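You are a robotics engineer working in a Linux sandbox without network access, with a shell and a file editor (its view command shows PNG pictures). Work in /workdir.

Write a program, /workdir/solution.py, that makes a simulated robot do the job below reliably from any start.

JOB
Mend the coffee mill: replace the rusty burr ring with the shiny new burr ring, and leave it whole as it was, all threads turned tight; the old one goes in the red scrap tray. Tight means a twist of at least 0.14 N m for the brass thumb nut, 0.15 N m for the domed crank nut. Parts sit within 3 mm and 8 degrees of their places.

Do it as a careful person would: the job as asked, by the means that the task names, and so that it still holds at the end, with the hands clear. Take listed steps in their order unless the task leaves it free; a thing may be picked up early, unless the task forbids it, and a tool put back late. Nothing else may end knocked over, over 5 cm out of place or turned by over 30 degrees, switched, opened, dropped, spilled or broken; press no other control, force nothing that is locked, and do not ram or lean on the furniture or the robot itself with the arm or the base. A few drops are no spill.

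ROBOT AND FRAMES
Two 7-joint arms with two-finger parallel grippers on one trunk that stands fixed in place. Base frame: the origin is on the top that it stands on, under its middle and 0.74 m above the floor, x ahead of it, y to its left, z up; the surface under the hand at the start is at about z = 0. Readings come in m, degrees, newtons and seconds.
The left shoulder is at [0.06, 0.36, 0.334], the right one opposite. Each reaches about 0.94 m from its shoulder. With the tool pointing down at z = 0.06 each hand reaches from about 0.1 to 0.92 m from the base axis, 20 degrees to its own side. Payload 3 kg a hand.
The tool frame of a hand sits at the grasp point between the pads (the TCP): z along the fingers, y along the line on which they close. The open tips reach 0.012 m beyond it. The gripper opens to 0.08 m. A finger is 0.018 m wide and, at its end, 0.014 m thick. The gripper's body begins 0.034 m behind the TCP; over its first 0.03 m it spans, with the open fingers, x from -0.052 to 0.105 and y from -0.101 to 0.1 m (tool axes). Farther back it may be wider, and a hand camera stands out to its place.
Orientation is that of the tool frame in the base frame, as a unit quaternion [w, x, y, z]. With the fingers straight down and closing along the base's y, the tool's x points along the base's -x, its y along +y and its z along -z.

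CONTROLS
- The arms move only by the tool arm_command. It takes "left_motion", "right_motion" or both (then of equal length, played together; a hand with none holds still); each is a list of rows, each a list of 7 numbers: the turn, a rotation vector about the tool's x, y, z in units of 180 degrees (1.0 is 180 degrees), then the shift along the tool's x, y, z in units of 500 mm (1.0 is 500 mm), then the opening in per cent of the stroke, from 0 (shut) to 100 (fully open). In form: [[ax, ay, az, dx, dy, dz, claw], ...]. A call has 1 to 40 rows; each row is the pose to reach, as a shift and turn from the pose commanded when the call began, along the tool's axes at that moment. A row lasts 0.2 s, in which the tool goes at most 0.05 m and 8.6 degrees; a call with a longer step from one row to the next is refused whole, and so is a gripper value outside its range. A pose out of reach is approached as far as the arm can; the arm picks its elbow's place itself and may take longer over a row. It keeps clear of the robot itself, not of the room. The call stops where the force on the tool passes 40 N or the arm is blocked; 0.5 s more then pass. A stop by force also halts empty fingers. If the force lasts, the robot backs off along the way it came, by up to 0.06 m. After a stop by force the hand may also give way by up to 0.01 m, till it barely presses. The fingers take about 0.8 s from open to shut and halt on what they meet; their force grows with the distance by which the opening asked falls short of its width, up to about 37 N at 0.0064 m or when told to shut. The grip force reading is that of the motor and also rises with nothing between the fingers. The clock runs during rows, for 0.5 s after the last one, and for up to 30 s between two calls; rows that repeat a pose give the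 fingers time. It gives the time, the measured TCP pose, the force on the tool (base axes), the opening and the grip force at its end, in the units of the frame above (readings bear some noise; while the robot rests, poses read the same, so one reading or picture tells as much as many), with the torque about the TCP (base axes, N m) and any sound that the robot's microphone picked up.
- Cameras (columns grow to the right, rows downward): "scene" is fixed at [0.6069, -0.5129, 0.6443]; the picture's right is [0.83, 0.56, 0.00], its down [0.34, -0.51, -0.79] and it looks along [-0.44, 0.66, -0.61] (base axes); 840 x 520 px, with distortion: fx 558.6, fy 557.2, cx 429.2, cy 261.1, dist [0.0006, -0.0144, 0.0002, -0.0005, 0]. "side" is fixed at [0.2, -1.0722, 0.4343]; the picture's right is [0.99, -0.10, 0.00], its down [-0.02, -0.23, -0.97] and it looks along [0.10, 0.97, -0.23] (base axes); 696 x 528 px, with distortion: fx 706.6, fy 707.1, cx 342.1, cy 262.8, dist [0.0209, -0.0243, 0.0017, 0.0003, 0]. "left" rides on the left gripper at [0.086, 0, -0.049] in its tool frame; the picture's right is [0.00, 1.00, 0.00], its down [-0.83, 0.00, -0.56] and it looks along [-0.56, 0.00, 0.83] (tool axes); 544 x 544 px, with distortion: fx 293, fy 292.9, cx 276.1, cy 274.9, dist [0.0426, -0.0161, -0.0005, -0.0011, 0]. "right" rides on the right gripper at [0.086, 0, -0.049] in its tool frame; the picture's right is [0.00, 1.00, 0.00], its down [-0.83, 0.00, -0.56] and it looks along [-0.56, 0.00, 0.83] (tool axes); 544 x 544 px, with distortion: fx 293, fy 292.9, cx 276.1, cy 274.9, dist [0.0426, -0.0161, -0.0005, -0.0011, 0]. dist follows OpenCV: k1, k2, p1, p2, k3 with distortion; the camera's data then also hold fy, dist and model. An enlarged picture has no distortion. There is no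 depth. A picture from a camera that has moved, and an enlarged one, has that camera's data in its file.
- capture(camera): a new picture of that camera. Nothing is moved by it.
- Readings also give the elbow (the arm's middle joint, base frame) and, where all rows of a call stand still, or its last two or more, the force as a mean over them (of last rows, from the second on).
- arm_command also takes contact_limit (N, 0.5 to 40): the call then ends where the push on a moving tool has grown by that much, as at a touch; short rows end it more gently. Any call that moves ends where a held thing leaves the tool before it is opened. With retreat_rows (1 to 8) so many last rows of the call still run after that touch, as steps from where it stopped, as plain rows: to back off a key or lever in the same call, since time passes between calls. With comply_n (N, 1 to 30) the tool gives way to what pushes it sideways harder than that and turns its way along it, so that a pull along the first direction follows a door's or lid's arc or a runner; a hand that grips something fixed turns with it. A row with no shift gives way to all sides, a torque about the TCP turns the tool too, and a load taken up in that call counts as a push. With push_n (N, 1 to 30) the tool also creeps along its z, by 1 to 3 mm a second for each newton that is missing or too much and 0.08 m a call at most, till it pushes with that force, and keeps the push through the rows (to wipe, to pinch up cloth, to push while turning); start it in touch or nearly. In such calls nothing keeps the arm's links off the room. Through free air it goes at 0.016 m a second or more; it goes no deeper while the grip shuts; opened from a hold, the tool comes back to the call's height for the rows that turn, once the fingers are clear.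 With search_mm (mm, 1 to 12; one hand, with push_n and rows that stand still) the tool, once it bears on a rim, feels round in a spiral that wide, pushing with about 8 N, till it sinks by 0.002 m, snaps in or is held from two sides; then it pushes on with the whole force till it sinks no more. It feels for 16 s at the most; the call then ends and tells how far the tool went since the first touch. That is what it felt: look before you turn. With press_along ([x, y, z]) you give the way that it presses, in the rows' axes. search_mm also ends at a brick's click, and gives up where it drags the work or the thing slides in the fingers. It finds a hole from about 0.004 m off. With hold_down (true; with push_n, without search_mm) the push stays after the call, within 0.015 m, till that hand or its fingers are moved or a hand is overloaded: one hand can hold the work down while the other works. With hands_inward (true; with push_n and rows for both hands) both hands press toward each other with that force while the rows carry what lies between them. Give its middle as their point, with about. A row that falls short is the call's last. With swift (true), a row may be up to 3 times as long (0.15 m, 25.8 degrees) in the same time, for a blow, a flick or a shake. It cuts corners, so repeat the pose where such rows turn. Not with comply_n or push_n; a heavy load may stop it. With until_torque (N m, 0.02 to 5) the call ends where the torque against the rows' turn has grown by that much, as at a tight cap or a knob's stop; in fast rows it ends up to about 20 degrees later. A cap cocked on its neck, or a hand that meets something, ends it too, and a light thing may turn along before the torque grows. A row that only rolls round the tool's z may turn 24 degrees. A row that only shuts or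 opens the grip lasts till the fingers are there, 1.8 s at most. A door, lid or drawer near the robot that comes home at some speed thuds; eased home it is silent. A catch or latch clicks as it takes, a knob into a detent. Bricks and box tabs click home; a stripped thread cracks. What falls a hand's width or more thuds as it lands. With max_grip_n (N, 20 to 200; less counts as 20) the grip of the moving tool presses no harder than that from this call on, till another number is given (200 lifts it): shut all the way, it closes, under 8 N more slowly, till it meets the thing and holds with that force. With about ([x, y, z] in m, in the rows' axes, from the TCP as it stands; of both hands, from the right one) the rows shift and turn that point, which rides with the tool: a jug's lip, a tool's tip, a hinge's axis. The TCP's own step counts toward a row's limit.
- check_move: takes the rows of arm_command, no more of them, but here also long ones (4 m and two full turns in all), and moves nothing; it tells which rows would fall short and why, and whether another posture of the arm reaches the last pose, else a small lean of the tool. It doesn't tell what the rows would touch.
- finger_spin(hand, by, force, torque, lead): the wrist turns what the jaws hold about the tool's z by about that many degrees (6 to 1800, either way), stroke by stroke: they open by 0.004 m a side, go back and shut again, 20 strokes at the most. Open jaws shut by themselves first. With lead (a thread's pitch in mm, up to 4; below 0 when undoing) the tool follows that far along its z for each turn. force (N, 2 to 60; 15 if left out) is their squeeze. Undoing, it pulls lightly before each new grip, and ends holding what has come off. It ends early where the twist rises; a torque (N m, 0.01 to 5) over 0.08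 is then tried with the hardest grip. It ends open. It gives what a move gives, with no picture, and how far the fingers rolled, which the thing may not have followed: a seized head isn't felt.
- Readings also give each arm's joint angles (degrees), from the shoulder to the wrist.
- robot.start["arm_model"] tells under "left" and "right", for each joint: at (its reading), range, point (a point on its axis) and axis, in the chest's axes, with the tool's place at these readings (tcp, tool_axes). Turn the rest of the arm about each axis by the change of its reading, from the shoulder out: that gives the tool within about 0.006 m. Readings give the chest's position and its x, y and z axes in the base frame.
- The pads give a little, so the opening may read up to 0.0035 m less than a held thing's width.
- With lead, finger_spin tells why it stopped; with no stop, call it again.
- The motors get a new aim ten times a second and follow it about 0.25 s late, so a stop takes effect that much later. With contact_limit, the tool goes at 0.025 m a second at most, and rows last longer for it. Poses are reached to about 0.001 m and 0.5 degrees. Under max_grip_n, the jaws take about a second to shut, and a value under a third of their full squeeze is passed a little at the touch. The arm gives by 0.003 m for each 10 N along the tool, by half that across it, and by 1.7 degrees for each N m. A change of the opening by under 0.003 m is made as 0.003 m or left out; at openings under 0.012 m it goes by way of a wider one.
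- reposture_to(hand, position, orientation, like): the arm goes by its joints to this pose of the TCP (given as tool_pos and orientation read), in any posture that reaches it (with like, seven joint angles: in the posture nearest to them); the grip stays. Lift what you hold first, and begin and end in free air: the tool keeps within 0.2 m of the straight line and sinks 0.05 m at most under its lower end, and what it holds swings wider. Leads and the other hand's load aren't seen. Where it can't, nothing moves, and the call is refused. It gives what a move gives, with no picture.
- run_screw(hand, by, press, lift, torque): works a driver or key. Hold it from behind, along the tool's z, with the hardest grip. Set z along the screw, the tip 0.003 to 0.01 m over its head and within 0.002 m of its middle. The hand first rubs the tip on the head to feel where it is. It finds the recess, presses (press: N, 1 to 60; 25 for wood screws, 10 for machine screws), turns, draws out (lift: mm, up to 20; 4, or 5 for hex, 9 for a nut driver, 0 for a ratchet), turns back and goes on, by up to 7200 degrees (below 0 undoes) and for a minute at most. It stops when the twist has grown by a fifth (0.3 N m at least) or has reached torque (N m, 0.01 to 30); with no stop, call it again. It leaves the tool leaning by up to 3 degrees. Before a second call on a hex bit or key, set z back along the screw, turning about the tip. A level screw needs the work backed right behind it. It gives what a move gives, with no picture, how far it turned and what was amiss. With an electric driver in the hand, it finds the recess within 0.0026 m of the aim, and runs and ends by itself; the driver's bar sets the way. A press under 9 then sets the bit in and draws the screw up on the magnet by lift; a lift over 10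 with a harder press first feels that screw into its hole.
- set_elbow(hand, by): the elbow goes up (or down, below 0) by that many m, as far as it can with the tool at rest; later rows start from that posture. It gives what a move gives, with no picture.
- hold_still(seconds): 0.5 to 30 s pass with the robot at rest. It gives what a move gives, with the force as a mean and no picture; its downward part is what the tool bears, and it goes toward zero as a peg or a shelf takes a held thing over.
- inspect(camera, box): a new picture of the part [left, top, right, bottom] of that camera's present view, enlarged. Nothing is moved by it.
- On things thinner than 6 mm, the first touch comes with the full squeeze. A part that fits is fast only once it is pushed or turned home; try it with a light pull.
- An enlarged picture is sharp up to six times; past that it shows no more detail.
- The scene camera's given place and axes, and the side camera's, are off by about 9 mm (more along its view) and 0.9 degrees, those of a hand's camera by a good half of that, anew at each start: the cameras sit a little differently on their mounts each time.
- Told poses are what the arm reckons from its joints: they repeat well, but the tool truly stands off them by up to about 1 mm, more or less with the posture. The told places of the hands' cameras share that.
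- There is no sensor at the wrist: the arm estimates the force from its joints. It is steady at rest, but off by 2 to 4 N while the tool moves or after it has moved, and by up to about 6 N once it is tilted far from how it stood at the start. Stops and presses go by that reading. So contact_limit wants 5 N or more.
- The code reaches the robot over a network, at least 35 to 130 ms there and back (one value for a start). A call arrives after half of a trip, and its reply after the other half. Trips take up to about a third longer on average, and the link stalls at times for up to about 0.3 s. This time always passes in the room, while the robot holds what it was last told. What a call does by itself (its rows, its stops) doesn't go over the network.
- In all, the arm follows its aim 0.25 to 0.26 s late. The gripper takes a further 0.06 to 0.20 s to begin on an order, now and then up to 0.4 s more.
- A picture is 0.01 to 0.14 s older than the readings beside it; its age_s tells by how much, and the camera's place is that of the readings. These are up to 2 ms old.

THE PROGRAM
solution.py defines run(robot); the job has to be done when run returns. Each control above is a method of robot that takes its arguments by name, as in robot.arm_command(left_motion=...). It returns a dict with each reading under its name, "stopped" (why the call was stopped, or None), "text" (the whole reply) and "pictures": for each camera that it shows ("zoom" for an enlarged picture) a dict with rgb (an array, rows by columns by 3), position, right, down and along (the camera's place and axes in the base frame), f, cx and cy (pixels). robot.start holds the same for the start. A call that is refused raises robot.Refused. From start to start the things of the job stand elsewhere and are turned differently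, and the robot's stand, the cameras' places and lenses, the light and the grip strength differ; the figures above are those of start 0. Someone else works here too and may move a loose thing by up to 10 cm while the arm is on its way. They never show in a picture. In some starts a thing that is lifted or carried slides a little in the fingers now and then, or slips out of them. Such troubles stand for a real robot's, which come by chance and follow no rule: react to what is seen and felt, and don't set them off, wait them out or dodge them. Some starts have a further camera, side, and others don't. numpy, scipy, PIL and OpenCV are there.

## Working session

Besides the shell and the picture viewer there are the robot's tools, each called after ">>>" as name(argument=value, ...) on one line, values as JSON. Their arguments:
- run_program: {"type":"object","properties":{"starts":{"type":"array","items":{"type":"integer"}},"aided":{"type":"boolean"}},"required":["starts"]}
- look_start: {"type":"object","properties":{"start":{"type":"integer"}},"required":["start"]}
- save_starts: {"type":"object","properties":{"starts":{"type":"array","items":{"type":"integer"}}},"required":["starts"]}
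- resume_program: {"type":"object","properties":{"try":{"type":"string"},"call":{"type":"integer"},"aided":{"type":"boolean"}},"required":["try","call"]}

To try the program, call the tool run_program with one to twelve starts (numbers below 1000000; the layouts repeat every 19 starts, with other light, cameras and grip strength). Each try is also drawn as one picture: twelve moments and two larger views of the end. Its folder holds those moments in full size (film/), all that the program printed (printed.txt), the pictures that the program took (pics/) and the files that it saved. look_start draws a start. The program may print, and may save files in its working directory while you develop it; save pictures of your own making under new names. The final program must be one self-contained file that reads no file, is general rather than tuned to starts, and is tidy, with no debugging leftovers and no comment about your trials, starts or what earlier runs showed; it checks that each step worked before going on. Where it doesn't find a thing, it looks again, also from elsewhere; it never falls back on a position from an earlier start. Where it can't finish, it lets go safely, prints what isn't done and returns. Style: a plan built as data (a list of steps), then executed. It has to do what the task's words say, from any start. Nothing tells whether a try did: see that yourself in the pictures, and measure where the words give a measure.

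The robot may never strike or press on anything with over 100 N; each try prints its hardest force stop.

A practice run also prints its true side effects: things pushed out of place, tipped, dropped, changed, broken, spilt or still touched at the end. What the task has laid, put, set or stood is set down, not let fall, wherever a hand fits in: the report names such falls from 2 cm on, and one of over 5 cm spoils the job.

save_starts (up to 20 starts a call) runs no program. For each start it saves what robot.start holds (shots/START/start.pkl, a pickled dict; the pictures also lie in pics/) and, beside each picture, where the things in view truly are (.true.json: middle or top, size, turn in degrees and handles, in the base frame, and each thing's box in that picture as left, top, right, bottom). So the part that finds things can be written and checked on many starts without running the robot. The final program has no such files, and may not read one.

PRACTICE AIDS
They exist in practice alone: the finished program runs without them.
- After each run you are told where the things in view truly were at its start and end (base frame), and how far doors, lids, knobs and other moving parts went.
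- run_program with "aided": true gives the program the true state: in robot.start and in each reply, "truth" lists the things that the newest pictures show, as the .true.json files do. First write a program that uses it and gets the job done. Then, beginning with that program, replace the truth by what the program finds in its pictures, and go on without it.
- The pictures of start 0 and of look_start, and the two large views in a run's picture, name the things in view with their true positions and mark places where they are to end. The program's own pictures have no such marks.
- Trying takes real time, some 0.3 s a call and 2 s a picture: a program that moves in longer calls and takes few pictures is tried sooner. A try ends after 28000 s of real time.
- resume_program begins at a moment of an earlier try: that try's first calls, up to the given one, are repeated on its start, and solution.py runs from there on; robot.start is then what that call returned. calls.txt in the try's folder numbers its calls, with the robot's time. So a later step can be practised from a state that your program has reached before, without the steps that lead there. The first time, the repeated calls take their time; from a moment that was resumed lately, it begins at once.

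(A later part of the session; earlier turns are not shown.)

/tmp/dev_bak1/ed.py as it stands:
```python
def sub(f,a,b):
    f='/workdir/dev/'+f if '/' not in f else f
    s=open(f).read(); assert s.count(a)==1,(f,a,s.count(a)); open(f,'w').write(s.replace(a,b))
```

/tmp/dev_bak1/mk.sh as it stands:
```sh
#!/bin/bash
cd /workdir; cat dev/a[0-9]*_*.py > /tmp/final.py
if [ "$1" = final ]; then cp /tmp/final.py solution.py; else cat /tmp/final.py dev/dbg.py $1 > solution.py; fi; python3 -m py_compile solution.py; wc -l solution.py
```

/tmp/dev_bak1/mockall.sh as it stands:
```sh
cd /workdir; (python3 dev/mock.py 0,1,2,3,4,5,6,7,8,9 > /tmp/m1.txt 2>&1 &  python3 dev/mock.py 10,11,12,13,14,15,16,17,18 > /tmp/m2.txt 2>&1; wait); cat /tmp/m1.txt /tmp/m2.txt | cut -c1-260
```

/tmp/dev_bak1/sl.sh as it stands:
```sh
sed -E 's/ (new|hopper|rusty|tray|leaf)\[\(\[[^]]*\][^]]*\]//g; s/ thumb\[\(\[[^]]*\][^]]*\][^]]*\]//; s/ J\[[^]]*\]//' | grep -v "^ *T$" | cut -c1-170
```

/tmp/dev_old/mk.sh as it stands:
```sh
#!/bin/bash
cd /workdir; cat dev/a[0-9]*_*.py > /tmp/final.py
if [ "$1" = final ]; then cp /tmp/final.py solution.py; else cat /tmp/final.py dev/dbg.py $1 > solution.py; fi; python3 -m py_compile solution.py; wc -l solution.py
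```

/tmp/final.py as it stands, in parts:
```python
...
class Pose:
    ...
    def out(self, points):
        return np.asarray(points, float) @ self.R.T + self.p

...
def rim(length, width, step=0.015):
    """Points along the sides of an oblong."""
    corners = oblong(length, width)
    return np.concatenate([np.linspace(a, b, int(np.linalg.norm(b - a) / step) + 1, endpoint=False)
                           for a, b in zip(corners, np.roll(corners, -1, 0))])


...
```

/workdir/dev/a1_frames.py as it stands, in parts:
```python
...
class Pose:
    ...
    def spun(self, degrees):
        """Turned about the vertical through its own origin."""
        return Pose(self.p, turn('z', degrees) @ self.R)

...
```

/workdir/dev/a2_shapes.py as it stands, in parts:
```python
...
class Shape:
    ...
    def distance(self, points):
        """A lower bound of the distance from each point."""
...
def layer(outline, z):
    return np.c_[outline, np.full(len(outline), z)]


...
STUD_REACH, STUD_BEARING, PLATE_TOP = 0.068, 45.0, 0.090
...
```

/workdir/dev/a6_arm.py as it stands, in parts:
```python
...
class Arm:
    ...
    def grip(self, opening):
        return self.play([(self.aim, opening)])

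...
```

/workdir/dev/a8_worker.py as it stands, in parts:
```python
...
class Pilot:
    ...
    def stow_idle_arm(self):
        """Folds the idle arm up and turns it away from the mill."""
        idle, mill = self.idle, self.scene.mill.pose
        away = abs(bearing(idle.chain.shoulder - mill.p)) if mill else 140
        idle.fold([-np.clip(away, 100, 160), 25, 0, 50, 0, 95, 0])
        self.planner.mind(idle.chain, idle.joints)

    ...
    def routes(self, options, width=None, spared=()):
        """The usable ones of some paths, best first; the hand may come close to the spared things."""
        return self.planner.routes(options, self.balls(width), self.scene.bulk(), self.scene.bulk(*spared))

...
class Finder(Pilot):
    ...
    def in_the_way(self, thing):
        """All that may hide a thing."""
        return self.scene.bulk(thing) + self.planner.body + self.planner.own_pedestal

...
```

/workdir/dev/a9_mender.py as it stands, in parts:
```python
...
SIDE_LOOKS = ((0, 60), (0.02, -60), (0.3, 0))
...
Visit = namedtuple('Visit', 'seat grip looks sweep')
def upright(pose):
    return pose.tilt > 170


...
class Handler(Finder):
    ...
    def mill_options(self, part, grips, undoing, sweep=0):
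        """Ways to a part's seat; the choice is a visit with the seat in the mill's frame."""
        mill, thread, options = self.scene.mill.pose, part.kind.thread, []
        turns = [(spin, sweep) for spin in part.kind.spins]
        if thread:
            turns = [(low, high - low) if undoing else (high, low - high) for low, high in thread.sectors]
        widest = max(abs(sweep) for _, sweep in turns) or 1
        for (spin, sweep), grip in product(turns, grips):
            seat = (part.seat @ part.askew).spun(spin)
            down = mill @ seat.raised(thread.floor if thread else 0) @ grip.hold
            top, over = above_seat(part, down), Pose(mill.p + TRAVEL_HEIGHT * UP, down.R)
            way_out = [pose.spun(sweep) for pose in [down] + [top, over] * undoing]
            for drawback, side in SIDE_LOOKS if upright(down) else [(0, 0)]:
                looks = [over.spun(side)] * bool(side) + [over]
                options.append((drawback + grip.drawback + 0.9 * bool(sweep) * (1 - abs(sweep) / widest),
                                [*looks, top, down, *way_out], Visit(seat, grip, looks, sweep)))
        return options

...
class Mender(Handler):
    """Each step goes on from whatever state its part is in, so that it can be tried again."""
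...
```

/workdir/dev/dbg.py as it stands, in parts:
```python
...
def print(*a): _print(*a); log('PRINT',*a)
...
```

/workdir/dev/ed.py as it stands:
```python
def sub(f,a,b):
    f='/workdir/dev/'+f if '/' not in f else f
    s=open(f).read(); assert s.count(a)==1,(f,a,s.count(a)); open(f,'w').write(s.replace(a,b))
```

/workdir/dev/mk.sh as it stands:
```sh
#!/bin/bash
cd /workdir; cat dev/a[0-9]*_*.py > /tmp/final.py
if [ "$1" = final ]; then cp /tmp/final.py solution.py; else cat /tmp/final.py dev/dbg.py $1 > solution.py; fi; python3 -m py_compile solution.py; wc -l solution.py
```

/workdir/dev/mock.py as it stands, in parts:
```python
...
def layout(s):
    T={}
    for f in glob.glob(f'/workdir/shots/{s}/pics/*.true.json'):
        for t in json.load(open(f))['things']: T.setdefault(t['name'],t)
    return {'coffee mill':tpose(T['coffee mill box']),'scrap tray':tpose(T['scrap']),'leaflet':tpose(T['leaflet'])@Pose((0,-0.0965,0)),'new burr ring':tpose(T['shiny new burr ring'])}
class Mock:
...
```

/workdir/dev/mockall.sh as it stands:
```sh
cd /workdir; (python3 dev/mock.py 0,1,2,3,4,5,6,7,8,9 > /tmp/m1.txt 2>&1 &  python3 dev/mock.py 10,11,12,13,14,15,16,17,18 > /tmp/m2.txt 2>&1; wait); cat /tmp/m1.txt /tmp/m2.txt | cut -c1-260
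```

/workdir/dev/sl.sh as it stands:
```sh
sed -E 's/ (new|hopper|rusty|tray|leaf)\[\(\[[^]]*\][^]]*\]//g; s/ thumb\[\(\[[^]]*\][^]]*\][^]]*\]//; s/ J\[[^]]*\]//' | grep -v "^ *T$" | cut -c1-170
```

```bash
cd /workdir; cat > /tmp/t1.py <<'EOF'
import sys
sys.argv=['x']
__name__='m'
exec(open('/workdir/dev/mock.py').read())
import os
for n in map(int,os.environ['N'].split(',')):
    R=Mock(n); M=Mender(R); L=layout(n)
    for k,p in L.items(): t=M.scene.things[k]; t.pose=p; t.known=t.met=True
    M.scene.things['crank'].fitted=M.scene.things['domed nut'].fitted=False
    M.stow_idle_arm(); mill=M.scene.mill; now=mill.pose
    for w in (0,-90,-60,-30,30,60,90):
        mill.pose=now.spun(w); out=[]
        for part in M.scene.parts[2:4]+M.scene.parts[5:6]:
            for u in (True,False):
                r=M.routes(M.mill_options(part,part.kind.grips,u),part.kind.grips[0].width,[mill])
                out.append((round(float(r[0].merit),2),int(r[0].choice.sweep)) if r else None)
        mill.pose=now
        sides=np.concatenate([layer(rim(0.136, 0.136), z) for z in (0.005, 0.045, PLATE_TOP)])
        cl=M.in_the_way(mill).distance(np.array([now.spun(a).out(sides) for a in np.linspace(0,w,10)])).min()
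        print(n,w,out,round(cl,3),flush=True)
        if w==0 and all(o and o[0]>1.4 for o in out[:4]): break
EOF
(N=0,1,2,3,4,5,6,7,8,9,10 python3 /tmp/t1.py > /tmp/o1.txt 2>&1 & N=11,12,13,14,15,16,17,18 python3 /tmp/t1.py > /tmp/o2.txt 2>&1; wait); cat /tmp/o1.txt /tmp/o2.txt
```

```text
0 0 [(1.99, 95), (1.98, -95), (1.99, 95), (1.98, -95), (1.96, 0), (1.96, 0)] 0.064
1 0 [(1.99, 95), (2.0, -95), (1.99, 95), (2.0, -95), (1.98, 0), (1.98, 0)] 0.083
2 0 [(1.98, 95), (1.98, -95), (1.98, 95), (1.98, -95), (1.96, 0), (1.96, 0)] 0.035
3 0 [(1.97, 95), (1.97, -95), (1.97, 95), (1.97, -95), (1.85, 0), (1.85, 0)] 0.03
4 0 [(2.0, 95), (1.99, -95), (2.0, 95), (1.99, -95), (1.96, 0), (1.96, 0)] 0.061
5 0 [(1.99, 95), (2.0, -95), (0.82, 71), (0.63, -71), (1.87, 0), (1.87, 0)] 0.026
5 -90 [(2.0, 95), (1.99, -95), (2.0, 95), (1.99, -95), (1.43, 0), (1.43, 0)] 0.001
5 -60 [(1.99, 95), (2.0, -95), (1.94, 95), (1.84, -95), (1.46, 0), (1.46, 0)] 0.001
5 -30 [(1.98, 95), (1.97, -95), (1.17, 95), (1.01, -95), (1.52, 0), (1.52, 0)] 0.024
5 30 [(1.98, 95), (1.99, -95), (1.11, 47), (1.09, -47), (1.9, 0), (1.9, 0)] 0.001
5 60 [(1.99, 95), (1.98, -95), (1.43, 95), (1.42, -95), (1.94, 0), (1.94, 0)] 0.002
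5 90 [(2.0, 95), (1.99, -95), (2.0, 95), (1.99, -95), (1.43, 0), (1.43, 0)] 0.001
6 0 [(1.98, 95), (1.99, -95), (1.98, 95), (1.99, -95), (1.97, 0), (1.97, 0)] 0.096
7 0 [(1.97, 95), (1.97, -95), (1.97, 95), (1.97, -95), (1.95, 0), (1.95, 0)] 0.036
8 0 [(2.0, 95), (1.99, -95), (2.0, 95), (1.99, -95), (1.98, 0), (1.98, 0)] 0.075
9 0 [(1.98, 95), (1.96, -95), (1.98, 95), (1.96, -95), (1.86, 0), (1.86, 0)] 0.079
10 0 [(2.0, 95), (1.99, -95), (1.62, 71), (1.6, -71), (1.45, 0), (1.45, 0)] 0.038
11 0 [(1.99, 95), (1.98, -95), (1.27, 95), (1.25, -95), (1.43, 0), (1.43, 0)] 0.025
11 -90 [None, None, (1.98, 95), (2.0, -95), (1.87, 0), (1.87, 0)] 0.022
11 -60 [(1.3, 23), (1.3, -23), (1.99, 95), (2.0, -95), (1.9, 0), (1.9, 0)] 0.022
11 -30 [(1.97, 95), (1.97, -95), None, None, (1.43, 0), (1.43, 0)] 0.022
11 30 [(1.98, 95), (2.0, -95), (1.08, 23), (1.08, -23), (1.87, 0), (1.87, 0)] 0.025
11 60 [(1.99, 95), (1.98, -95), (0.63, 23), (0.66, -23), (1.85, 0), (1.85, 0)] 0.025
11 90 [(1.98, 95), (2.0, -95), None, None, (1.87, 0), (1.87, 0)] 0.022
12 0 [(2.0, 95), (1.99, -95), (1.15, 23), (1.25, -23), (1.7, 0), (1.7, 0)] 0.029
12 -90 [(1.99, 95), (1.99, -95), (1.99, 95), (1.99, -95), (1.87, 0), (1.87, 0)] 0.025
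12 -60 [(1.98, 95), (1.99, -95), (1.98, 95), (1.99, -95), (1.91, 0), (1.91, 0)] 0.029
12 -30 [(1.99, 95), (1.98, -95), (1.31, 23), (1.3, -23), (1.96, 0), (1.96, 0)] 0.029
12 30 [(1.99, 95), (1.99, -95), (1.54, 47), (1.53, -47), (1.83, 0), (1.83, 0)] 0.024
12 60 [(2.0, 95), (1.97, -95), (1.32, 23), (1.31, -23), (1.85, 0), (1.85, 0)] 0.024
12 90 [(1.99, 95), (1.99, -95), (1.99, 95), (1.99, -95), (1.87, 0), (1.87, 0)] 0.025
13 0 [(1.99, 95), (1.99, -95), (1.99, 95), (1.99, -95), (1.86, 0), (1.86, 0)] 0.062
14 0 [(2.0, 95), (1.98, -95), (1.34, 47), (1.32, -47), (1.58, 0), (1.58, 0)] 0.022
14 -90 [(1.41, 95), (1.41, -95), (1.99, 95), (1.99, -95), (1.94, 0), (1.94, 0)] 0.003
14 -60 [(1.51, 95), (1.51, -95), (2.0, 95), (1.99, -95), (1.98, 0), (1.98, 0)] 0.005
14 -30 [(1.83, 95), (1.83, -95), (2.0, 95), (2.0, -95), (1.99, 0), (1.99, 0)] 0.022
14 30 [(1.99, 95), (2.0, -95), (1.2, 95), (1.18, -95), (1.89, 0), (1.89, 0)] 0.003
14 60 [(2.0, 95), (2.0, -95), (1.04, 47), (1.02, -47), (1.93, 0), (1.93, 0)] 0.003
14 90 [(1.99, 95), (1.99, -95), (1.41, 95), (1.41, -95), (1.94, 0), (1.94, 0)] 0.003
15 0 [(1.99, 95), (1.98, -95), (1.09, 23), (1.08, -23), (1.72, 0), (1.72, 0)] 0.035
15 -90 [(1.3, 23), (1.32, -23), (1.98, 95), (1.94, -95), (1.85, 0), (1.85, 0)] 0.014
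15 -60 [(1.99, 95), (1.99, -95), (1.99, 95), (1.99, -95), (1.88, 0), (1.88, 0)] 0.014
15 -30 [(1.98, 95), (1.98, -95), (1.32, 23), (1.31, -23), (1.92, 0), (1.92, 0)] 0.035
15 30 [(1.99, 95), (1.99, -95), None, None, (1.46, 0), (1.46, 0)] 0.014
15 60 [(1.98, 95), (1.99, -95), (1.19, 23), (1.21, -23), (1.84, 0), (1.84, 0)] 0.014
15 90 [(1.98, 95), (1.94, -95), (1.3, 23), (1.32, -23), (1.85, 0), (1.85, 0)] 0.014
16 0 [(1.99, 95), (2.0, -95), (1.99, 95), (2.0, -95), (1.55, 0), (1.55, 0)] 0.066
17 0 [(1.97, 95), (1.9, -95), (1.97, 95), (1.97, -95), (1.94, 0), (1.94, 0)] 0.045
18 0 [(2.0, 95), (1.99, -95), (2.0, 95), (1.99, -95), (1.97, 0), (1.97, 0)] 0.067
```

```bash
cd /workdir; python3 - <<'EOF'
exec(open('/workdir/dev/ed.py').read())
sub('a9_mender.py',"""            for drawback, side in SIDE_LOOKS if upright(down) else [(0, 0)]:
                looks = [over.spun(side)] * bool(side) + [over]
                options.append((drawback + grip.drawback + 0.9 * bool(sweep) * (1 - abs(sweep) / widest),
                                [*looks, top, down, *way_out], Visit(seat, grip, looks, sweep)))""",
"""            cramped = 0.9 * (1 - abs(sweep) / widest) + 0.8 * (abs(sweep) < 30) if thread else 0
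            for drawback, side in SIDE_LOOKS if upright(down) else [(0, 0)]:
                looks = [over.spun(side)] * bool(side) + [over]
                options.append((drawback + grip.drawback + cramped, [*looks, top, down, *way_out], Visit(seat, grip, looks, sweep)))""")
sub('a9_mender.py',"widest = max(abs(sweep) for _, sweep in turns) or 1","widest = max(abs(sweep) for _, sweep in turns)")
EOF
time bash dev/mockall.sh
```

```text
0 sim 1003s cpu 26s pics 114 swings 39 left 0 [(1.11, 'r fit new burr ring'), (1.13, 'r scrap rusty burr ring'), (1.72, 'r fit new burr ring')] (0.031, 0.062, 'fit hopper') [(0, 1.96)]
1 sim 1003s cpu 28s pics 114 swings 39 left 0 [(1.13, 'r fit new burr ring'), (1.31, 'r scrap rusty burr ring'), (1.75, 'r fit new burr ring')] (0.032, 0.078, 'take hopper') [(0, 1.98)]
2 sim 962s cpu 16s pics 108 swings 36 left 0 [(1.09, 'r fit new burr ring'), (1.14, 'r scrap rusty burr ring'), (1.8, 'r fit crank')] (0.032, 0.115, 'take hopper') [(0, 1.96)]
3 sim 977s cpu 15s pics 107 swings 36 left 0 [(1.02, 'r scrap rusty burr ring'), (1.07, 'r fit new burr ring'), (1.5, 'r fit crank')] (0.016, 0.016, 'screw second thumb nut') [(0, 1.85)]
4 sim 1042s cpu 28s pics 117 swings 40 left 4 [(1.4, 'r scrap rusty burr ring'), (1.46, 'r fit crank'), (1.51, 'r fit new burr ring')] (0.03, 0.066, 'take second thumb nut') [(0, 1.96)]
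5 sim 975s cpu 18s pics 108 swings 36 left 0 [(-0.07, 'r screw second thumb nut'), (0.32, 'r fit new burr ring'), (0.82, 'r take second thumb nut')] (0.032, 0.062, 'take hopper') [(0, 0.82), (-90, -9.0), (-60, -9.0), (-30, 1.17), (30, -9.0), (60, -9.0), (90, -
6 sim 1035s cpu 21s pics 115 swings 39 left 3 [(0.64, 'l fit new burr ring'), (1.2, 'r scrap rusty burr ring'), (1.37, 'l fit new burr ring')] (0.03, 0.03, 'screw second thumb nut') [(0, 1.97)]
7 sim 964s cpu 16s pics 108 swings 36 left 0 [(0.88, 'r fit new burr ring'), (1.21, 'r scrap rusty burr ring'), (1.28, 'r fit new burr ring')] (0.032, 0.069, 'fit crank') [(0, 1.95)]
8 sim 1007s cpu 31s pics 113 swings 39 left 0 [(1.06, 'r fit new burr ring'), (1.21, 'r scrap rusty burr ring'), (1.64, 'r screw second thumb nut')] (0.023, 0.023, 'fit new burr ring') [(0, 1.98)]
9 sim 962s cpu 16s pics 108 swings 36 left 0 [(0.92, 'r fit new burr ring'), (1.23, 'r scrap rusty burr ring'), (1.49, 'r fit new burr ring')] (0.033, 0.057, 'take hopper') [(0, 1.86)]
10 sim 969s cpu 17s pics 108 swings 36 left 0 [(0.89, 'r fit new burr ring'), (1.11, 'r scrap rusty burr ring'), (1.21, 'r screw second thumb nut')] (0.033, 0.068, 'take hopper') [(0, 1.45)]
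11 sim 964s cpu 20s pics 108 swings 36 left 0 [(0.55, 'r screw second thumb nut'), (0.82, 'r fit new burr ring'), (0.99, 'r scrap rusty burr ring')] (-0.001, -0.001, 'find None') [(0, 1.27)]
12 sim 1013s cpu 22s pics 114 swings 40 left 0 [(0.74, 'r scrap rusty burr ring'), (1.31, 'r fit new burr ring'), (1.75, 'r fit crank')] (0.03, 0.061, 'fit hopper') [(0, 0.35), (-90, 1.87), (-60, 1.91), (-30, 0.51), (30, 1.54), (60, 0.52), (90, 1.87)]
13 sim 1003s cpu 31s pics 113 swings 39 left 0 [(1.27, 'r fit new burr ring'), (1.53, 'r scrap rusty burr ring'), (1.66, 'r fit new burr ring')] (0.032, 0.061, 'take hopper') [(0, 1.86)]
14 sim 1056s cpu 29s pics 115 swings 39 left 3 [(0.65, 'r screw second thumb nut'), (0.8, 'r fit new burr ring'), (1.07, 'l fit new burr ring')] (0.023, 0.023, 'fit new burr ring') [(0, 1.34)]
15 sim 1011s cpu 17s pics 114 swings 40 left 0 [(1.23, 'r scrap rusty burr ring'), (1.42, 'r fit new burr ring'), (1.76, 'r fit new burr ring')] (0.03, 0.03, 'stand None') [(0, 0.29), (-90, 0.5), (-60, 1.88), (-30, 0.52), (30, -9.0), (60, 0.39), (90, 0.5)]
16 sim 962s cpu 18s pics 108 swings 36 left 0 [(1.16, 'r scrap rusty burr ring'), (1.31, 'r fit new burr ring'), (1.47, 'r fit new burr ring')] (0.031, 0.071, 'take hopper') [(0, 1.55)]
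17 sim 1004s cpu 26s pics 114 swings 39 left 0 [(1.04, 'r fit new burr ring'), (1.11, 'r scrap rusty burr ring'), (1.36, 'r fit new burr ring')] (0.018, 0.018, 'find None') [(0, 1.94)]
18 sim 1005s cpu 24s pics 114 swings 39 left 0 [(1.13, 'r scrap rusty burr ring'), (1.22, 'r fit new burr ring'), (1.63, 'r fit new burr ring')] (0.032, 0.079, 'take hopper') [(0, 1.97)]
real	3m35.847s
user	6m47.500s
sys	0m5.829s
```

```bash
cd /workdir; rm -rf /tmp/dev_bak2; cp -r dev /tmp/dev_bak2; bash dev/mk.sh
```

```text
1915 solution.py
```

>>> run_program(starts=[49,60,67,50,53], aided=true)

```text
start 49: the program ran to its end; ended at 1237 s after 580 calls; force stops 0; side effects: none; picture: runs/045_start49/film.png
truly, at the start (base frame, m): coffee mill box middle [0.271, 0.345, 0.087], turned -133.0 degrees; grounds drawer middle [0.26, 0.356, 0.031], turned -133.0 degrees; shiny new burr ring middle [0.381, 0.139, 0.011], turned 0.0 degrees; copper hopper middle [0.271, 0.345, 0.118], turned -88.0 degrees; mill crank middle [0.244, 0.316, 0.166], turned -133.0 degrees; brass thumb nut middle [0.274, 0.277, 0.103], turned -133.0 degrees; brass thumb nut middle [0.269, 0.413, 0.103], turned -133.0 degrees; domed crank nut middle [0.271, 0.345, 0.171], turned -133.0 degrees; rusty burr ring middle [0.271, 0.345, 0.093], turned -133.0 degrees; leaflet middle [0.562, 0.236, 0.133], turned -94.0 degrees
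truly, at the end (base frame, m): coffee mill box middle [0.271, 0.346, 0.087], turned -132.0 degrees; grounds drawer middle [0.259, 0.357, 0.031], turned -133.0 degrees; shiny new burr ring middle [0.271, 0.346, 0.093], turned -132.0 degrees; copper hopper middle [0.27, 0.346, 0.118], turned -88.0 degrees; mill crank middle [0.242, 0.317, 0.165], turned -135.0 degrees; brass thumb nut middle [0.274, 0.278, 0.103], turned 151.0 degrees; brass thumb nut middle [0.268, 0.413, 0.103], turned 153.0 degrees; domed crank nut middle [0.271, 0.346, 0.17], turned 99.0 degrees; rusty burr ring middle [0.166, 0.024, 0.015], turned -120.0 degrees; scrap top [0.168, 0.023, 0.004], turned -121.0 degrees
The mill is mended.

start 60: the program ran to its end; ended at 3337 s after 1911 calls; force stops 0; side effects: none; picture: runs/045_start60/film.png
truly, at the start (base frame, m): coffee mill box middle [0.275, 0.17, 0.087], turned -64.0 degrees; grounds drawer middle [0.26, 0.163, 0.031], turned -64.0 degrees; shiny new burr ring middle [0.262, -0.001, 0.011], turned 11.0 degrees; copper hopper middle [0.275, 0.17, 0.118], turned -19.0 degrees; mill crank middle [0.292, 0.134, 0.166], turned -64.0 degrees; brass thumb nut middle [0.339, 0.148, 0.103], turned -64.0 degrees; brass thumb nut middle [0.211, 0.193, 0.103], turned -64.0 degrees; domed crank nut middle [0.275, 0.17, 0.171], turned -64.0 degrees; scrap top [0.176, -0.197, 0.004], turned -63.0 degrees; leaflet middle [0.49, 0.045, 0.133], turned -92.0 degrees
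truly, at the end (base frame, m): coffee mill box middle [0.275, 0.171, 0.087], turned -61.0 degrees; grounds drawer middle [0.262, 0.164, 0.031], turned -62.0 degrees; shiny new burr ring middle [0.275, 0.171, 0.093], turned -60.0 degrees; copper hopper middle [0.276, 0.171, 0.118], turned -15.0 degrees; mill crank middle [0.532, -0.486, 0.019], turned -153.0 degrees; brass thumb nut middle [0.341, 0.152, 0.103], turned 32.0 degrees; brass thumb nut middle [0.437, -0.476, 0.008], turned 76.0 degrees; domed crank nut middle [0.1, 0.149, 0.01], turned -67.0 degrees; rusty burr ring middle [0.176, -0.195, 0.015], turned 30.0 degrees; scrap top [0.176, -0.197, 0.004], turned -63.0 degrees
fit the new burr ring: the new burr ring has moved
fit the new burr ring: the new burr ring has moved
fit the new burr ring: the new burr ring has moved
fit the new burr ring: the new burr ring is not where it was
fit the new burr ring: the new burr ring has moved
fit the new burr ring: the right arm was stopped: stopped in row 3 (right hand): the held thing left the tool; the commanded pose is now the measured one
fit the new burr ring: the new burr ring has moved
screw on the second thumb nut: the second thumb nut has moved
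screw on the second thumb nut: the second thumb nut has moved
screw on the second thumb nut: the second thumb nut has moved
screw on the second thumb nut: the second thumb nut has moved
screw on the second thumb nut: the second thumb nut has moved
screw on the second thumb nut: the second thumb nut has moved
screw on the second thumb nut: the second thumb nut has moved
screw on the second thumb nut: the second thumb nut has moved
Not done: screw on the second thumb nut; stand the mill as it stood ; fit the crank; screw on the domed nut; turn back the crank; tighten the domed nut; square up the crank; check on the rusty burr ring

start 67: the program ran to its end; ended at 1561 s after 727 calls; force stops 0; side effects: none; picture: runs/045_start67/film.png
truly, at the start (base frame, m): coffee mill box middle [0.136, 0.149, 0.087], turned -107.0 degrees; grounds drawer middle [0.121, 0.154, 0.031], turned -107.0 degrees; shiny new burr ring middle [0.194, -0.026, 0.011], turned 159.0 degrees; copper hopper middle [0.136, 0.149, 0.118], turned -62.0 degrees; mill crank middle [0.125, 0.11, 0.166], turned -107.0 degrees; brass thumb nut middle [0.169, 0.09, 0.103], turned -107.0 degrees; brass thumb nut middle [0.104, 0.209, 0.103], turned -107.0 degrees; domed crank nut middle [0.136, 0.149, 0.171], turned -107.0 degrees; rusty burr ring middle [0.136, 0.149, 0.093], turned -107.0 degrees; scrap top [0.382, 0.053, 0.004], turned -77.0 degrees; leaflet middle [0.598, 0.022, 0.133], turned -83.0 degrees; red scrap tray middle [0.382, 0.053, 0.011], turned -77.0 degrees
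truly, at the end (base frame, m): coffee mill box middle [0.132, 0.16, 0.087], turned -105.0 degrees; grounds drawer middle [0.118, 0.164, 0.031], turned -105.0 degrees; shiny new burr ring middle [0.131, 0.16, 0.093], turned 75.0 degrees; copper hopper middle [0.132, 0.16, 0.118], turned -60.0 degrees; mill crank middle [0.122, 0.12, 0.165], turned -104.0 degrees; brass thumb nut middle [0.166, 0.101, 0.103], turned 174.0 degrees; brass thumb nut middle [0.098, 0.219, 0.103], turned 152.0 degrees; domed crank nut middle [0.132, 0.16, 0.17], turned 144.0 degrees; rusty burr ring middle [0.382, 0.053, 0.015], turned -60.0 degrees; scrap top [0.382, 0.053, 0.004], turned -77.0 degrees; leaflet middle [0.598, 0.022, 0.133], turned -83.0 degrees
take off the hopper: the hopper is not held as it was
fit the new burr ring: the fingers missed the new burr ring
fit the new burr ring: the hand finds no way there
fit the hopper: the hopper has moved
The mill is mended.

start 50: the program ran to its end; ended at 681 s after 316 calls; force stops 0; side effects: none; picture: runs/045_start50/film.png
truly, at the start (base frame, m): coffee mill box middle [0.178, 0.181, 0.087], turned -112.0 degrees; grounds drawer middle [0.163, 0.187, 0.031], turned -112.0 degrees; shiny new burr ring middle [0.316, -0.047, 0.011], turned -126.0 degrees; copper hopper middle [0.178, 0.181, 0.118], turned -67.0 degrees; mill crank middle [0.162, 0.143, 0.166], turned -112.0 degrees; brass thumb nut middle [0.204, 0.118, 0.103], turned -112.0 degrees; brass thumb nut middle [0.151, 0.243, 0.103], turned -112.0 degrees; domed crank nut middle [0.178, 0.181, 0.171], turned -112.0 degrees; rusty burr ring middle [0.178, 0.181, 0.093], turned -112.0 degrees; scrap top [0.062, -0.169, 0.004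], turned 40.0 degrees; leaflet middle [0.517, -0.034, 0.133], turned -79.0 degrees
truly, at the end (base frame, m): coffee mill box middle [0.175, 0.195, 0.087], turned -159.0 degrees; grounds drawer middle [0.168, 0.21, 0.031], turned -159.0 degrees; shiny new burr ring middle [0.316, -0.047, 0.011], turned -126.0 degrees; copper hopper middle [0.174, 0.195, 0.118], turned -113.0 degrees; mill crank middle [0.401, 0.304, 0.019], turned 60.0 degrees; brass thumb nut middle [0.208, 0.016, 0.008], turned 139.0 degrees; brass thumb nut middle [0.202, 0.257, 0.109], turned 61.0 degrees; domed crank nut middle [0.304, 0.064, 0.01], turned -159.0 degrees; rusty burr ring middle [0.174, 0.195, 0.093], turned -159.0 degrees; scrap top [0.062, -0.169, 0.004], turned 40.0 degrees
take off the second thumb nut: the fingers lost the second thumb nut
take off the second thumb nut: the hand finds no way there
take off the second thumb nut: the hand finds no way there
take off the second thumb nut: the hand finds no way there
take off the second thumb nut: the hand finds no way there
take off the second thumb nut: the hand finds no way there
take off the second thumb nut: the hand finds no way there
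take off the second thumb nut: the hand finds no way there
Not done: take off the second thumb nut; take off the hopper; scrap the rusty burr ring; fit the new burr ring; fit the hopper; screw on the first thumb nut; screw on the second thumb nut; stand the mill as it stood ; fit the crank; screw on the domed nut; turn back the crank; tighten the domed nut; square up the crank; check on the rusty burr ring

start 53: the program ran to its end; ended at 563 s after 224 calls; force stops 0; side effects: none; picture: runs/045_start53/film.png
truly, at the start (base frame, m): coffee mill box middle [0.164, 0.184, 0.087], turned -132.0 degrees; shiny new burr ring middle [0.434, 0.063, 0.011], turned 36.0 degrees; copper hopper middle [0.164, 0.184, 0.118], turned -87.0 degrees; mill crank middle [0.137, 0.154, 0.166], turned -132.0 degrees; brass thumb nut middle [0.168, 0.116, 0.103], turned -132.0 degrees; brass thumb nut middle [0.16, 0.252, 0.103], turned -132.0 degrees; domed crank nut middle [0.164, 0.184, 0.171], turned -132.0 degrees; rusty burr ring middle [0.164, 0.184, 0.093], turned -132.0 degrees; scrap top [0.208, -0.179, 0.004], turned 84.0 degrees; leaflet middle [0.601, -0.009, 0.133], turned -86.0 degrees
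truly, at the end (base frame, m): coffee mill box middle [0.164, 0.196, 0.087], turned -117.0 degrees; grounds drawer middle [0.15, 0.203, 0.031], turned -116.0 degrees; shiny new burr ring middle [0.434, 0.063, 0.011], turned 36.0 degrees; copper hopper middle [0.164, 0.196, 0.118], turned -72.0 degrees; mill crank middle [0.365, -0.127, 0.019], turned 119.0 degrees; brass thumb nut middle [0.304, 0.051, 0.008], turned 134.0 degrees; brass thumb nut middle [0.143, 0.261, 0.108], turned -125.0 degrees; domed crank nut middle [0.326, -0.02, 0.01], turned 159.0 degrees; rusty burr ring middle [0.164, 0.196, 0.093], turned -116.0 degrees; scrap top [0.208, -0.179, 0.004], turned 84.0 degrees
take off the first thumb nut: the first thumb nut is not held as it was
take off the second thumb nut: the fingers lost the second thumb nut
take off the second thumb nut: the hand finds no way there
take off the second thumb nut: the hand finds no way there
take off the second thumb nut: the hand finds no way there
take off the second thumb nut: the hand finds no way there
take off the second thumb nut: the hand finds no way there
take off the second thumb nut: the hand finds no way there
take off the second thumb nut: the hand finds no way there
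Not done: take off the second thumb nut; take off the hopper; scrap the rusty burr ring; fit the new burr ring; fit the hopper; screw on the first thumb nut; screw on the second thumb nut; stand the mill as it stood ; fit the crank; screw on the domed nut; turn back the crank; tighten the domed nut; square up the crank; check on the rusty burr ring
```

```bash
cd /workdir; L=runs/045_start50/log.txt; n=$(grep -n "STEP make_handy" $L | head -1 | cut -d: -f1); tail -n +$n $L | head -70 | bash dev/sl.sh | cut -c1-200
```

```text
STEP make_handy  call 102 t179.5
  =ease_if_turned  0 0.34
  =ease_if_turned  -90 1.87
  =ease_if_turned  -60 1.91
  =ease_if_turned  -30 0.51
  =ease_if_turned  30 1.51
  =ease_if_turned  60 0.52
  =ease_if_turned  90 1.87
  turn_mill  
  travel  merit 1.99 to (0.1780,0.1811,0.2600|-82.0,180.0) end (0.1780,0.1811,0.2600|158.0,180.0) q[ 79.   6.  -1. 123.   0.  52. -20.]
    #103 t183.7 Rarm5 p[0.3799, 0.2691, 0.2595] F[-0.4, -0.6, 1.3] Tz-0.09 w0.0336 g0.0  
    #104 t185.5 Rrep0 p[0.1781, 0.1812, 0.2592] F[0.3, 0.8, 0.7] Tz-0.05 w0.0336 g0.0  
    #105 t187.0 Rarm1 p[0.1782, 0.1813, 0.2602] F[0.4, 0.4, 0.3] Tz-0.08 w0.0336 g0.0  
    #107 t188.0 Rarm2 p[0.1782, 0.1812, 0.2601] F[0.6, 0.4, 0.5] Tz-0.08 w0.0336 g0.1  
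    #109 t189.5 Rarm4 p[0.1786, 0.1811, 0.2599] F[-0.9, 1.9, -1.0] Tz-0.1 w0.0336 g0.0  
  =best_match coffee mill (0.1775,0.1808,0.0000|-112.0,0.0) ([108, 110], 0.77) was (0.1780,0.1811,0.0000|-112.0,0.0)
    #111 t191.0 Rarm1 p[0.1771, 0.1803, 0.244] F[0.8, 1.0, 0.7] Tz0.01 w0.0336 g0.1  
    #112 t192.3 Rarm1 p[0.1771, 0.1803, 0.2441] F[1.0, 1.1, 0.6] Tz0.01 w0.08 g0.1  
    #113 t193.1 Rarm1 p[0.1772, 0.1806, 0.2056] F[0.4, 0.9, 1.7] Tz0.03 w0.08 g0.0  
    #114 t196.3 Rarm13 p[0.1774, 0.1809, 0.1447] F[0.1, 0.8, -0.1] Tz0.02 w0.08 g0.0  
    #115 t197.9 Rarm1 p[0.1775, 0.1808, 0.1448] F[0.0, -1.4, 0.9] Tz0.28 w0.0616 g34.3  
    #116 t201.6 Rarm15 p[0.177, 0.1802, 0.1426] F[-1.5, 0.2, -0.6] Tz0.45 w0.0632 g34.2  
        T box[([0.177, 0.18, 0.087], -163.0, 0)]
    #117 t202.6 Rarm1 p[0.1775, 0.181, 0.1455] F[0.1, 1.5, -0.4] Tz-0.08 w0.08 g0.2  
  find coffee mill 
  travel  merit 1.94 to (0.2366,0.1912,0.4600|-170.0,158.0) end (0.2366,0.1912,0.4600|-170.0,158.0) q[62. 11.  4. 85. 17. 96. 56.]
    #118 t203.8 Rarm3 p[0.1772, 0.1799, 0.2441] F[-0.7, 1.4, 0.8] Tz-0.11 w0.08 g0.0  
    #119 t204.5 Rarm1 p[0.1772, 0.1804, 0.2602] F[-0.1, 0.8, 0.6] Tz-0.06 w0.08 g0.0  
    #120 t206.4 Rrep0 p[0.2369, 0.1914, 0.4598] F[0.3, 1.5, 0.0] Tz0.03 w0.08 g0.0  
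    #121 t207.2 Rarm1 p[0.2368, 0.1914, 0.4598] F[0.1, 1.4, -0.3] Tz0.04 w0.08 g0.1  
    #123 t208.0 Rarm1 p[0.2368, 0.1914, 0.4598] F[0.5, 1.4, 0.0] Tz0.03 w0.08 g0.1  
  =best_match coffee mill (0.1760,0.1807,0.0000|-163.3,0.0) ([124], 0.86) was (0.1775,0.1808,0.0000|-171.3,0.0)
STEP lay_aside first thumb nut call 124 t208.0
  take_off first thumb nut 
  travel  merit 1.99 to (0.1760,0.1807,0.2600|-105.8,180.0) end (0.1760,0.1807,0.2600|-70.8,180.0) q[ 79.   6.  -1. 123.   0.  52.   4.]
    #125 t210.3 Rrep0 p[0.1758, 0.1805, 0.2601] F[-0.1, 1.0, 1.1] Tz-0.02 w0.08 g0.1  
    #126 t211.1 Rarm1 p[0.1759, 0.1805, 0.2602] F[0.1, 1.4, 1.3] Tz-0.01 w0.08 g0.0  
    #128 t212.1 Rarm2 p[0.1759, 0.1805, 0.2601] F[-0.2, 1.4, 1.1] Tz-0.01 w0.08 g0.1  
    #130 t213.5 Rarm4 p[0.1755, 0.1805, 0.2599] F[0.5, 1.8, 0.0] Tz0.09 w0.08 g0.1  
  =best_match coffee mill (0.1764,0.1803,0.0000|-163.3,0.0) ([129, 131], 0.7) was (0.1760,0.1807,0.0000|-163.3,0.0)
    #132 t215.4 Rarm3 p[0.1437, 0.1204, 0.1996] F[0.7, 0.8, 1.1] Tz0.04 w0.08 g0.1  
    #133 t216.8 Rarm1 p[0.1438, 0.1204, 0.1996] F[0.7, 0.7, 1.3] Tz0.04 w0.0296 g0.0  
    #134 t217.5 Rarm1 p[0.1439, 0.1202, 0.1738] F[1.9, 1.1, 0.5] Tz-0.06 w0.0296 g0.0  
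    #135 t220.7 Rarm13 p[0.1439, 0.1202, 0.1144] F[1.5, 1.8, 1.1] Tz0.15 w0.0296 g0.0  
    #136 t221.9 Rarm1 p[0.1438, 0.1203, 0.1144] F[1.9, 2.1, 1.4] Tz0.16 w0.021 g34.2  
  unscrew first thumb nut 
    #137 t230.4 Rarm30 p[0.1442, 0.1202, 0.1143] F[-0.8, 1.6, 0.2] Tz0.04 w0.0206 g34.2  
    #138 t240.0 Rarm33 p[0.1443, 0.1199, 0.1145] F[2.7, -2.4, 1.9] Tz-0.01 w0.0212 g33.8  
    #139 t250.0 Rarm33 p[0.1441, 0.1202, 0.114] F[0.2, 0.7, 2.4] Tz-0.03 w0.0206 g33.7  
    #140 t259.7 Rarm33 p[0.1441, 0.1199, 0.114] F[1.7, -1.8, 0.0] Tz-0.11 w0.0212 g34.0  
    #141 t269.7 Rarm33 p[0.144, 0.1201, 0.114] F[1.3, 0.3, 0.4] Tz-0.07 w0.021 g34.1  
    #142 t279.5 Rarm33 p[0.1439, 0.1202, 0.1142] F[1.0, 1.0, 0.0] Tz0.05 w0.0212 g34.0  
    #143 t289.6 Rarm33 p[0.144, 0.1201, 0.114] F[-0.6, 0.3, 1.3] Tz0.04 w0.021 g33.8  
    #144 t299.4 Rarm33 p[0.1436, 0.12, 0.1147] F[0.4, 1.3, 0.7] Tz0.08 w0.021 g34.3  
    #145 t306.4 Rarm22 p[0.1436, 0.1202, 0.1144] F[1.3, 0.5, 0.7] Tz-0.12 w0.0208 g34.2  
    #146 t308.3 Rarm7 p[0.1437, 0.1202, 0.1183] F[0.9, 1.4, 0.7] Tz-0.14 w0.0208 g34.1  
    #147 t309.3 Rarm2 p[0.1437, 0.1206, 0.1144] F[1.9, 0.9, 2.4] Tz-0.01 w0.0208 g33.9  
  =check_load  first thumb nut fresh inside [ 0.2 -0.  -0.1][0. 0. 0.] seen [ 0.5  0.3 -1.5][0.1 0.6 0. ] ([148], 0.87)
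    #149 t311.8 Rarm8 p[0.144, 0.12, 0.1302] F[0.3, 0.3, 0.2] Tz-0.15 w0.0208 g34.4  
```

```bash
cd /workdir; L=runs/045_start53/log.txt; n=$(grep -n "STEP make_handy" $L | head -1 | cut -d: -f1); tail -n +$n $L | grep -v "^ *#\|^ *T " | head -60 | cut -c1-200
```

```text
STEP make_handy  call 102 t191.0
  =ease_if_turned  0 1.28
STEP lay_aside first thumb nut call 102 t191.0
  take_off first thumb nut 
  travel  merit 1.99 to (0.1644,0.1836,0.2600|-74.1,180.0) end (0.1644,0.1836,0.2600|-39.1,180.0) q[ 80.   6.  -1. 123.   0.  52. -27.]
  =best_match coffee mill (0.1647,0.1832,0.0000|-131.6,0.0) ([108, 110], 0.76) was (0.1644,0.1836,0.0000|-131.6,0.0)
  unscrew first thumb nut 
  =check_load  first thumb nut fresh inside [ 0.1  0.  -0.3][0. 0. 0.] seen [ 0.4 -0.1 -1.5][ 0.   0.6 -0.1] ([127], 0.81)
  park  
  travel  merit 1.99 to (0.3040,0.0521,0.2600|-90.0,180.0) end (0.3040,0.0521,0.0162|-90.0,180.0) q[ 61.  -6.  -1. 137.  -0.  49. -30.]
  =check_load  first thumb nut  inside [ 0.1  0.  -0.1][-0.  0.  0.] seen [ 0.4 -0.2 -1.3][-0.   0.7 -0.1] ([134], 0.86)
PRINT take off the first thumb nut: the first thumb nut is not held as it was
  recover  
  find domed nut 
  travel  merit 1.96 to (0.3853,-0.0093,0.4600|-170.0,158.0) end (0.3853,-0.0093,0.4600|-170.0,158.0) q[ 39.  -3.   2. 101.  12. 100.  32.]
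  =best_match domed nut (0.3262,-0.0194,0.0000|89.8,0.0) ([145], 0.58) was (0.3262,-0.0198,0.0000|89.8,0.0)
  find new burr ring 
  travel  merit 1.97 to (0.4933,0.0735,0.4600|-170.0,158.0) end (0.4933,0.0735,0.4600|-170.0,158.0) q[ 41.  26.  -1.  61.  12. 111.  33.]
  =best_match new burr ring (0.4342,0.0631,0.0000|35.6,0.0) ([150], 0.72) was (0.4342,0.0631,0.0000|35.6,0.0)
STEP lay_aside first thumb nut call 150 t325.1
  find first thumb nut 
  hunt first thumb nut 
  travel  merit 2.00 to (0.1838,0.0518,0.2600|180.0,180.0) end (0.3038,-0.0682,0.2600|-90.0,180.0) q[ 73. -15.   0. 146.   0.  48.  73.]
  =locate first thumb nut at [0.304 0.052 0.   ] (0.3044,0.0515,0.0000|0.0,0.0) mid [0.3044 0.0515 0.008 ] ([156, 158], np.float64(0.78)) 6s
STEP lay_aside second thumb nut call 158 t335.1
  take_off second thumb nut 
  travel  merit 1.30 to (0.1647,0.1832,0.2600|-26.6,180.0) end (0.1647,0.1832,0.2600|-39.1,180.0) q[ 78.   6.   2. 123.  -0.  52. -74.]
  CHECK right hand would fall short: row 4 (row 4: the arm would meet the robot's body; short by 0.004 m and 0.0 degrees; another posture of the arm reaches the last pose)
  travel  merit 1.28 to (0.1647,0.1832,0.2600|-146.6,180.0) end (0.1647,0.1832,0.2600|-39.1,180.0) q[ 77.   6.   2. 123.  -0.  52.  46.]
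  CHECK right hand would fall short: row 4 (row 4: the arm would meet the robot's body; short by 0.004 m and 0.0 degrees; another posture of the arm reaches the last pose)
  travel  merit 1.00 to (0.1647,0.1832,0.2600|-86.6,180.0) end (0.1647,0.1832,0.2600|-39.1,180.0) q[ 81.   6.  -2. 123.   0.  52. -14.]
  CHECK right hand would fall short: row 3 (row 3: the arm would meet the robot's body; short by 0.004 m and 0.0 degrees; another posture of the arm reaches the last pose)
  travel  merit 0.27 to (0.1647,0.1832,0.2600|-26.6,180.0) end (0.1647,0.1832,0.2600|-62.9,180.0) q[ 78.   6.   2. 123.  -0.  52. -74.]
  CHECK right hand would fall short: row 4 (row 4: the arm would meet the robot's body; short by 0.004 m and 0.0 degrees; another posture of the arm reaches the last pose)
  travel  merit 0.26 to (0.1647,0.1832,0.2600|-2.9,180.0) end (0.1647,0.1832,0.2600|-39.1,180.0) q[ 76.   6.   3. 123.  -0.  52. -98.]
  =best_match coffee mill (0.1646,0.1824,0.0000|-131.0,0.0) ([175, 177], 0.71) was (0.1647,0.1832,0.0000|-131.6,0.0)
  unscrew second thumb nut 
PRINT take off the second thumb nut: the fingers lost the second thumb nut
  recover  
  find coffee mill 
  travel  merit 1.94 to (0.2237,0.1928,0.4600|-170.0,158.0) end (0.2237,0.1928,0.4600|-170.0,158.0) q[63. 10.  4. 86. 18. 96. 57.]
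  =best_match coffee mill (0.1658,0.1873,0.0000|-128.7,0.0) ([200], 0.13) was (0.1646,0.1824,0.0000|-131.0,0.0)
  travel  merit 1.94 to (0.2237,0.1928,0.4600|-170.0,158.0) end (0.2237,0.1928,0.4600|-170.0,158.0) q[63. 10.  4. 86. 18. 96. 57.]
  =guesses coffee mill ['(0.1640,0.1960,0.0000|60.0,0.0)']
  travel  merit 1.94 to (0.2231,0.2064,0.4600|-170.0,158.0) end (0.2231,0.2064,0.4600|-170.0,158.0) q[64. 13.  4. 82. 18. 96. 58.]
  =best_match coffee mill (0.1646,0.1961,0.0000|-116.6,0.0) ([210], 0.75) was (0.1646,0.1824,0.0000|-131.0,0.0)
STEP lay_aside second thumb nut call 210 t543.5
  take_off second thumb nut 
PRINT take off the second thumb nut: the hand finds no way there
  recover  
STEP lay_aside second thumb nut call 212 t546.6
  take_off second thumb nut 
PRINT take off the second thumb nut: the hand finds no way there
  recover  
STEP lay_aside second thumb nut call 214 t549.2
  take_off second thumb nut 
PRINT take off the second thumb nut: the hand finds no way there
  recover  
STEP lay_aside second thumb nut call 216 t551.9
  take_off second thumb nut 
```

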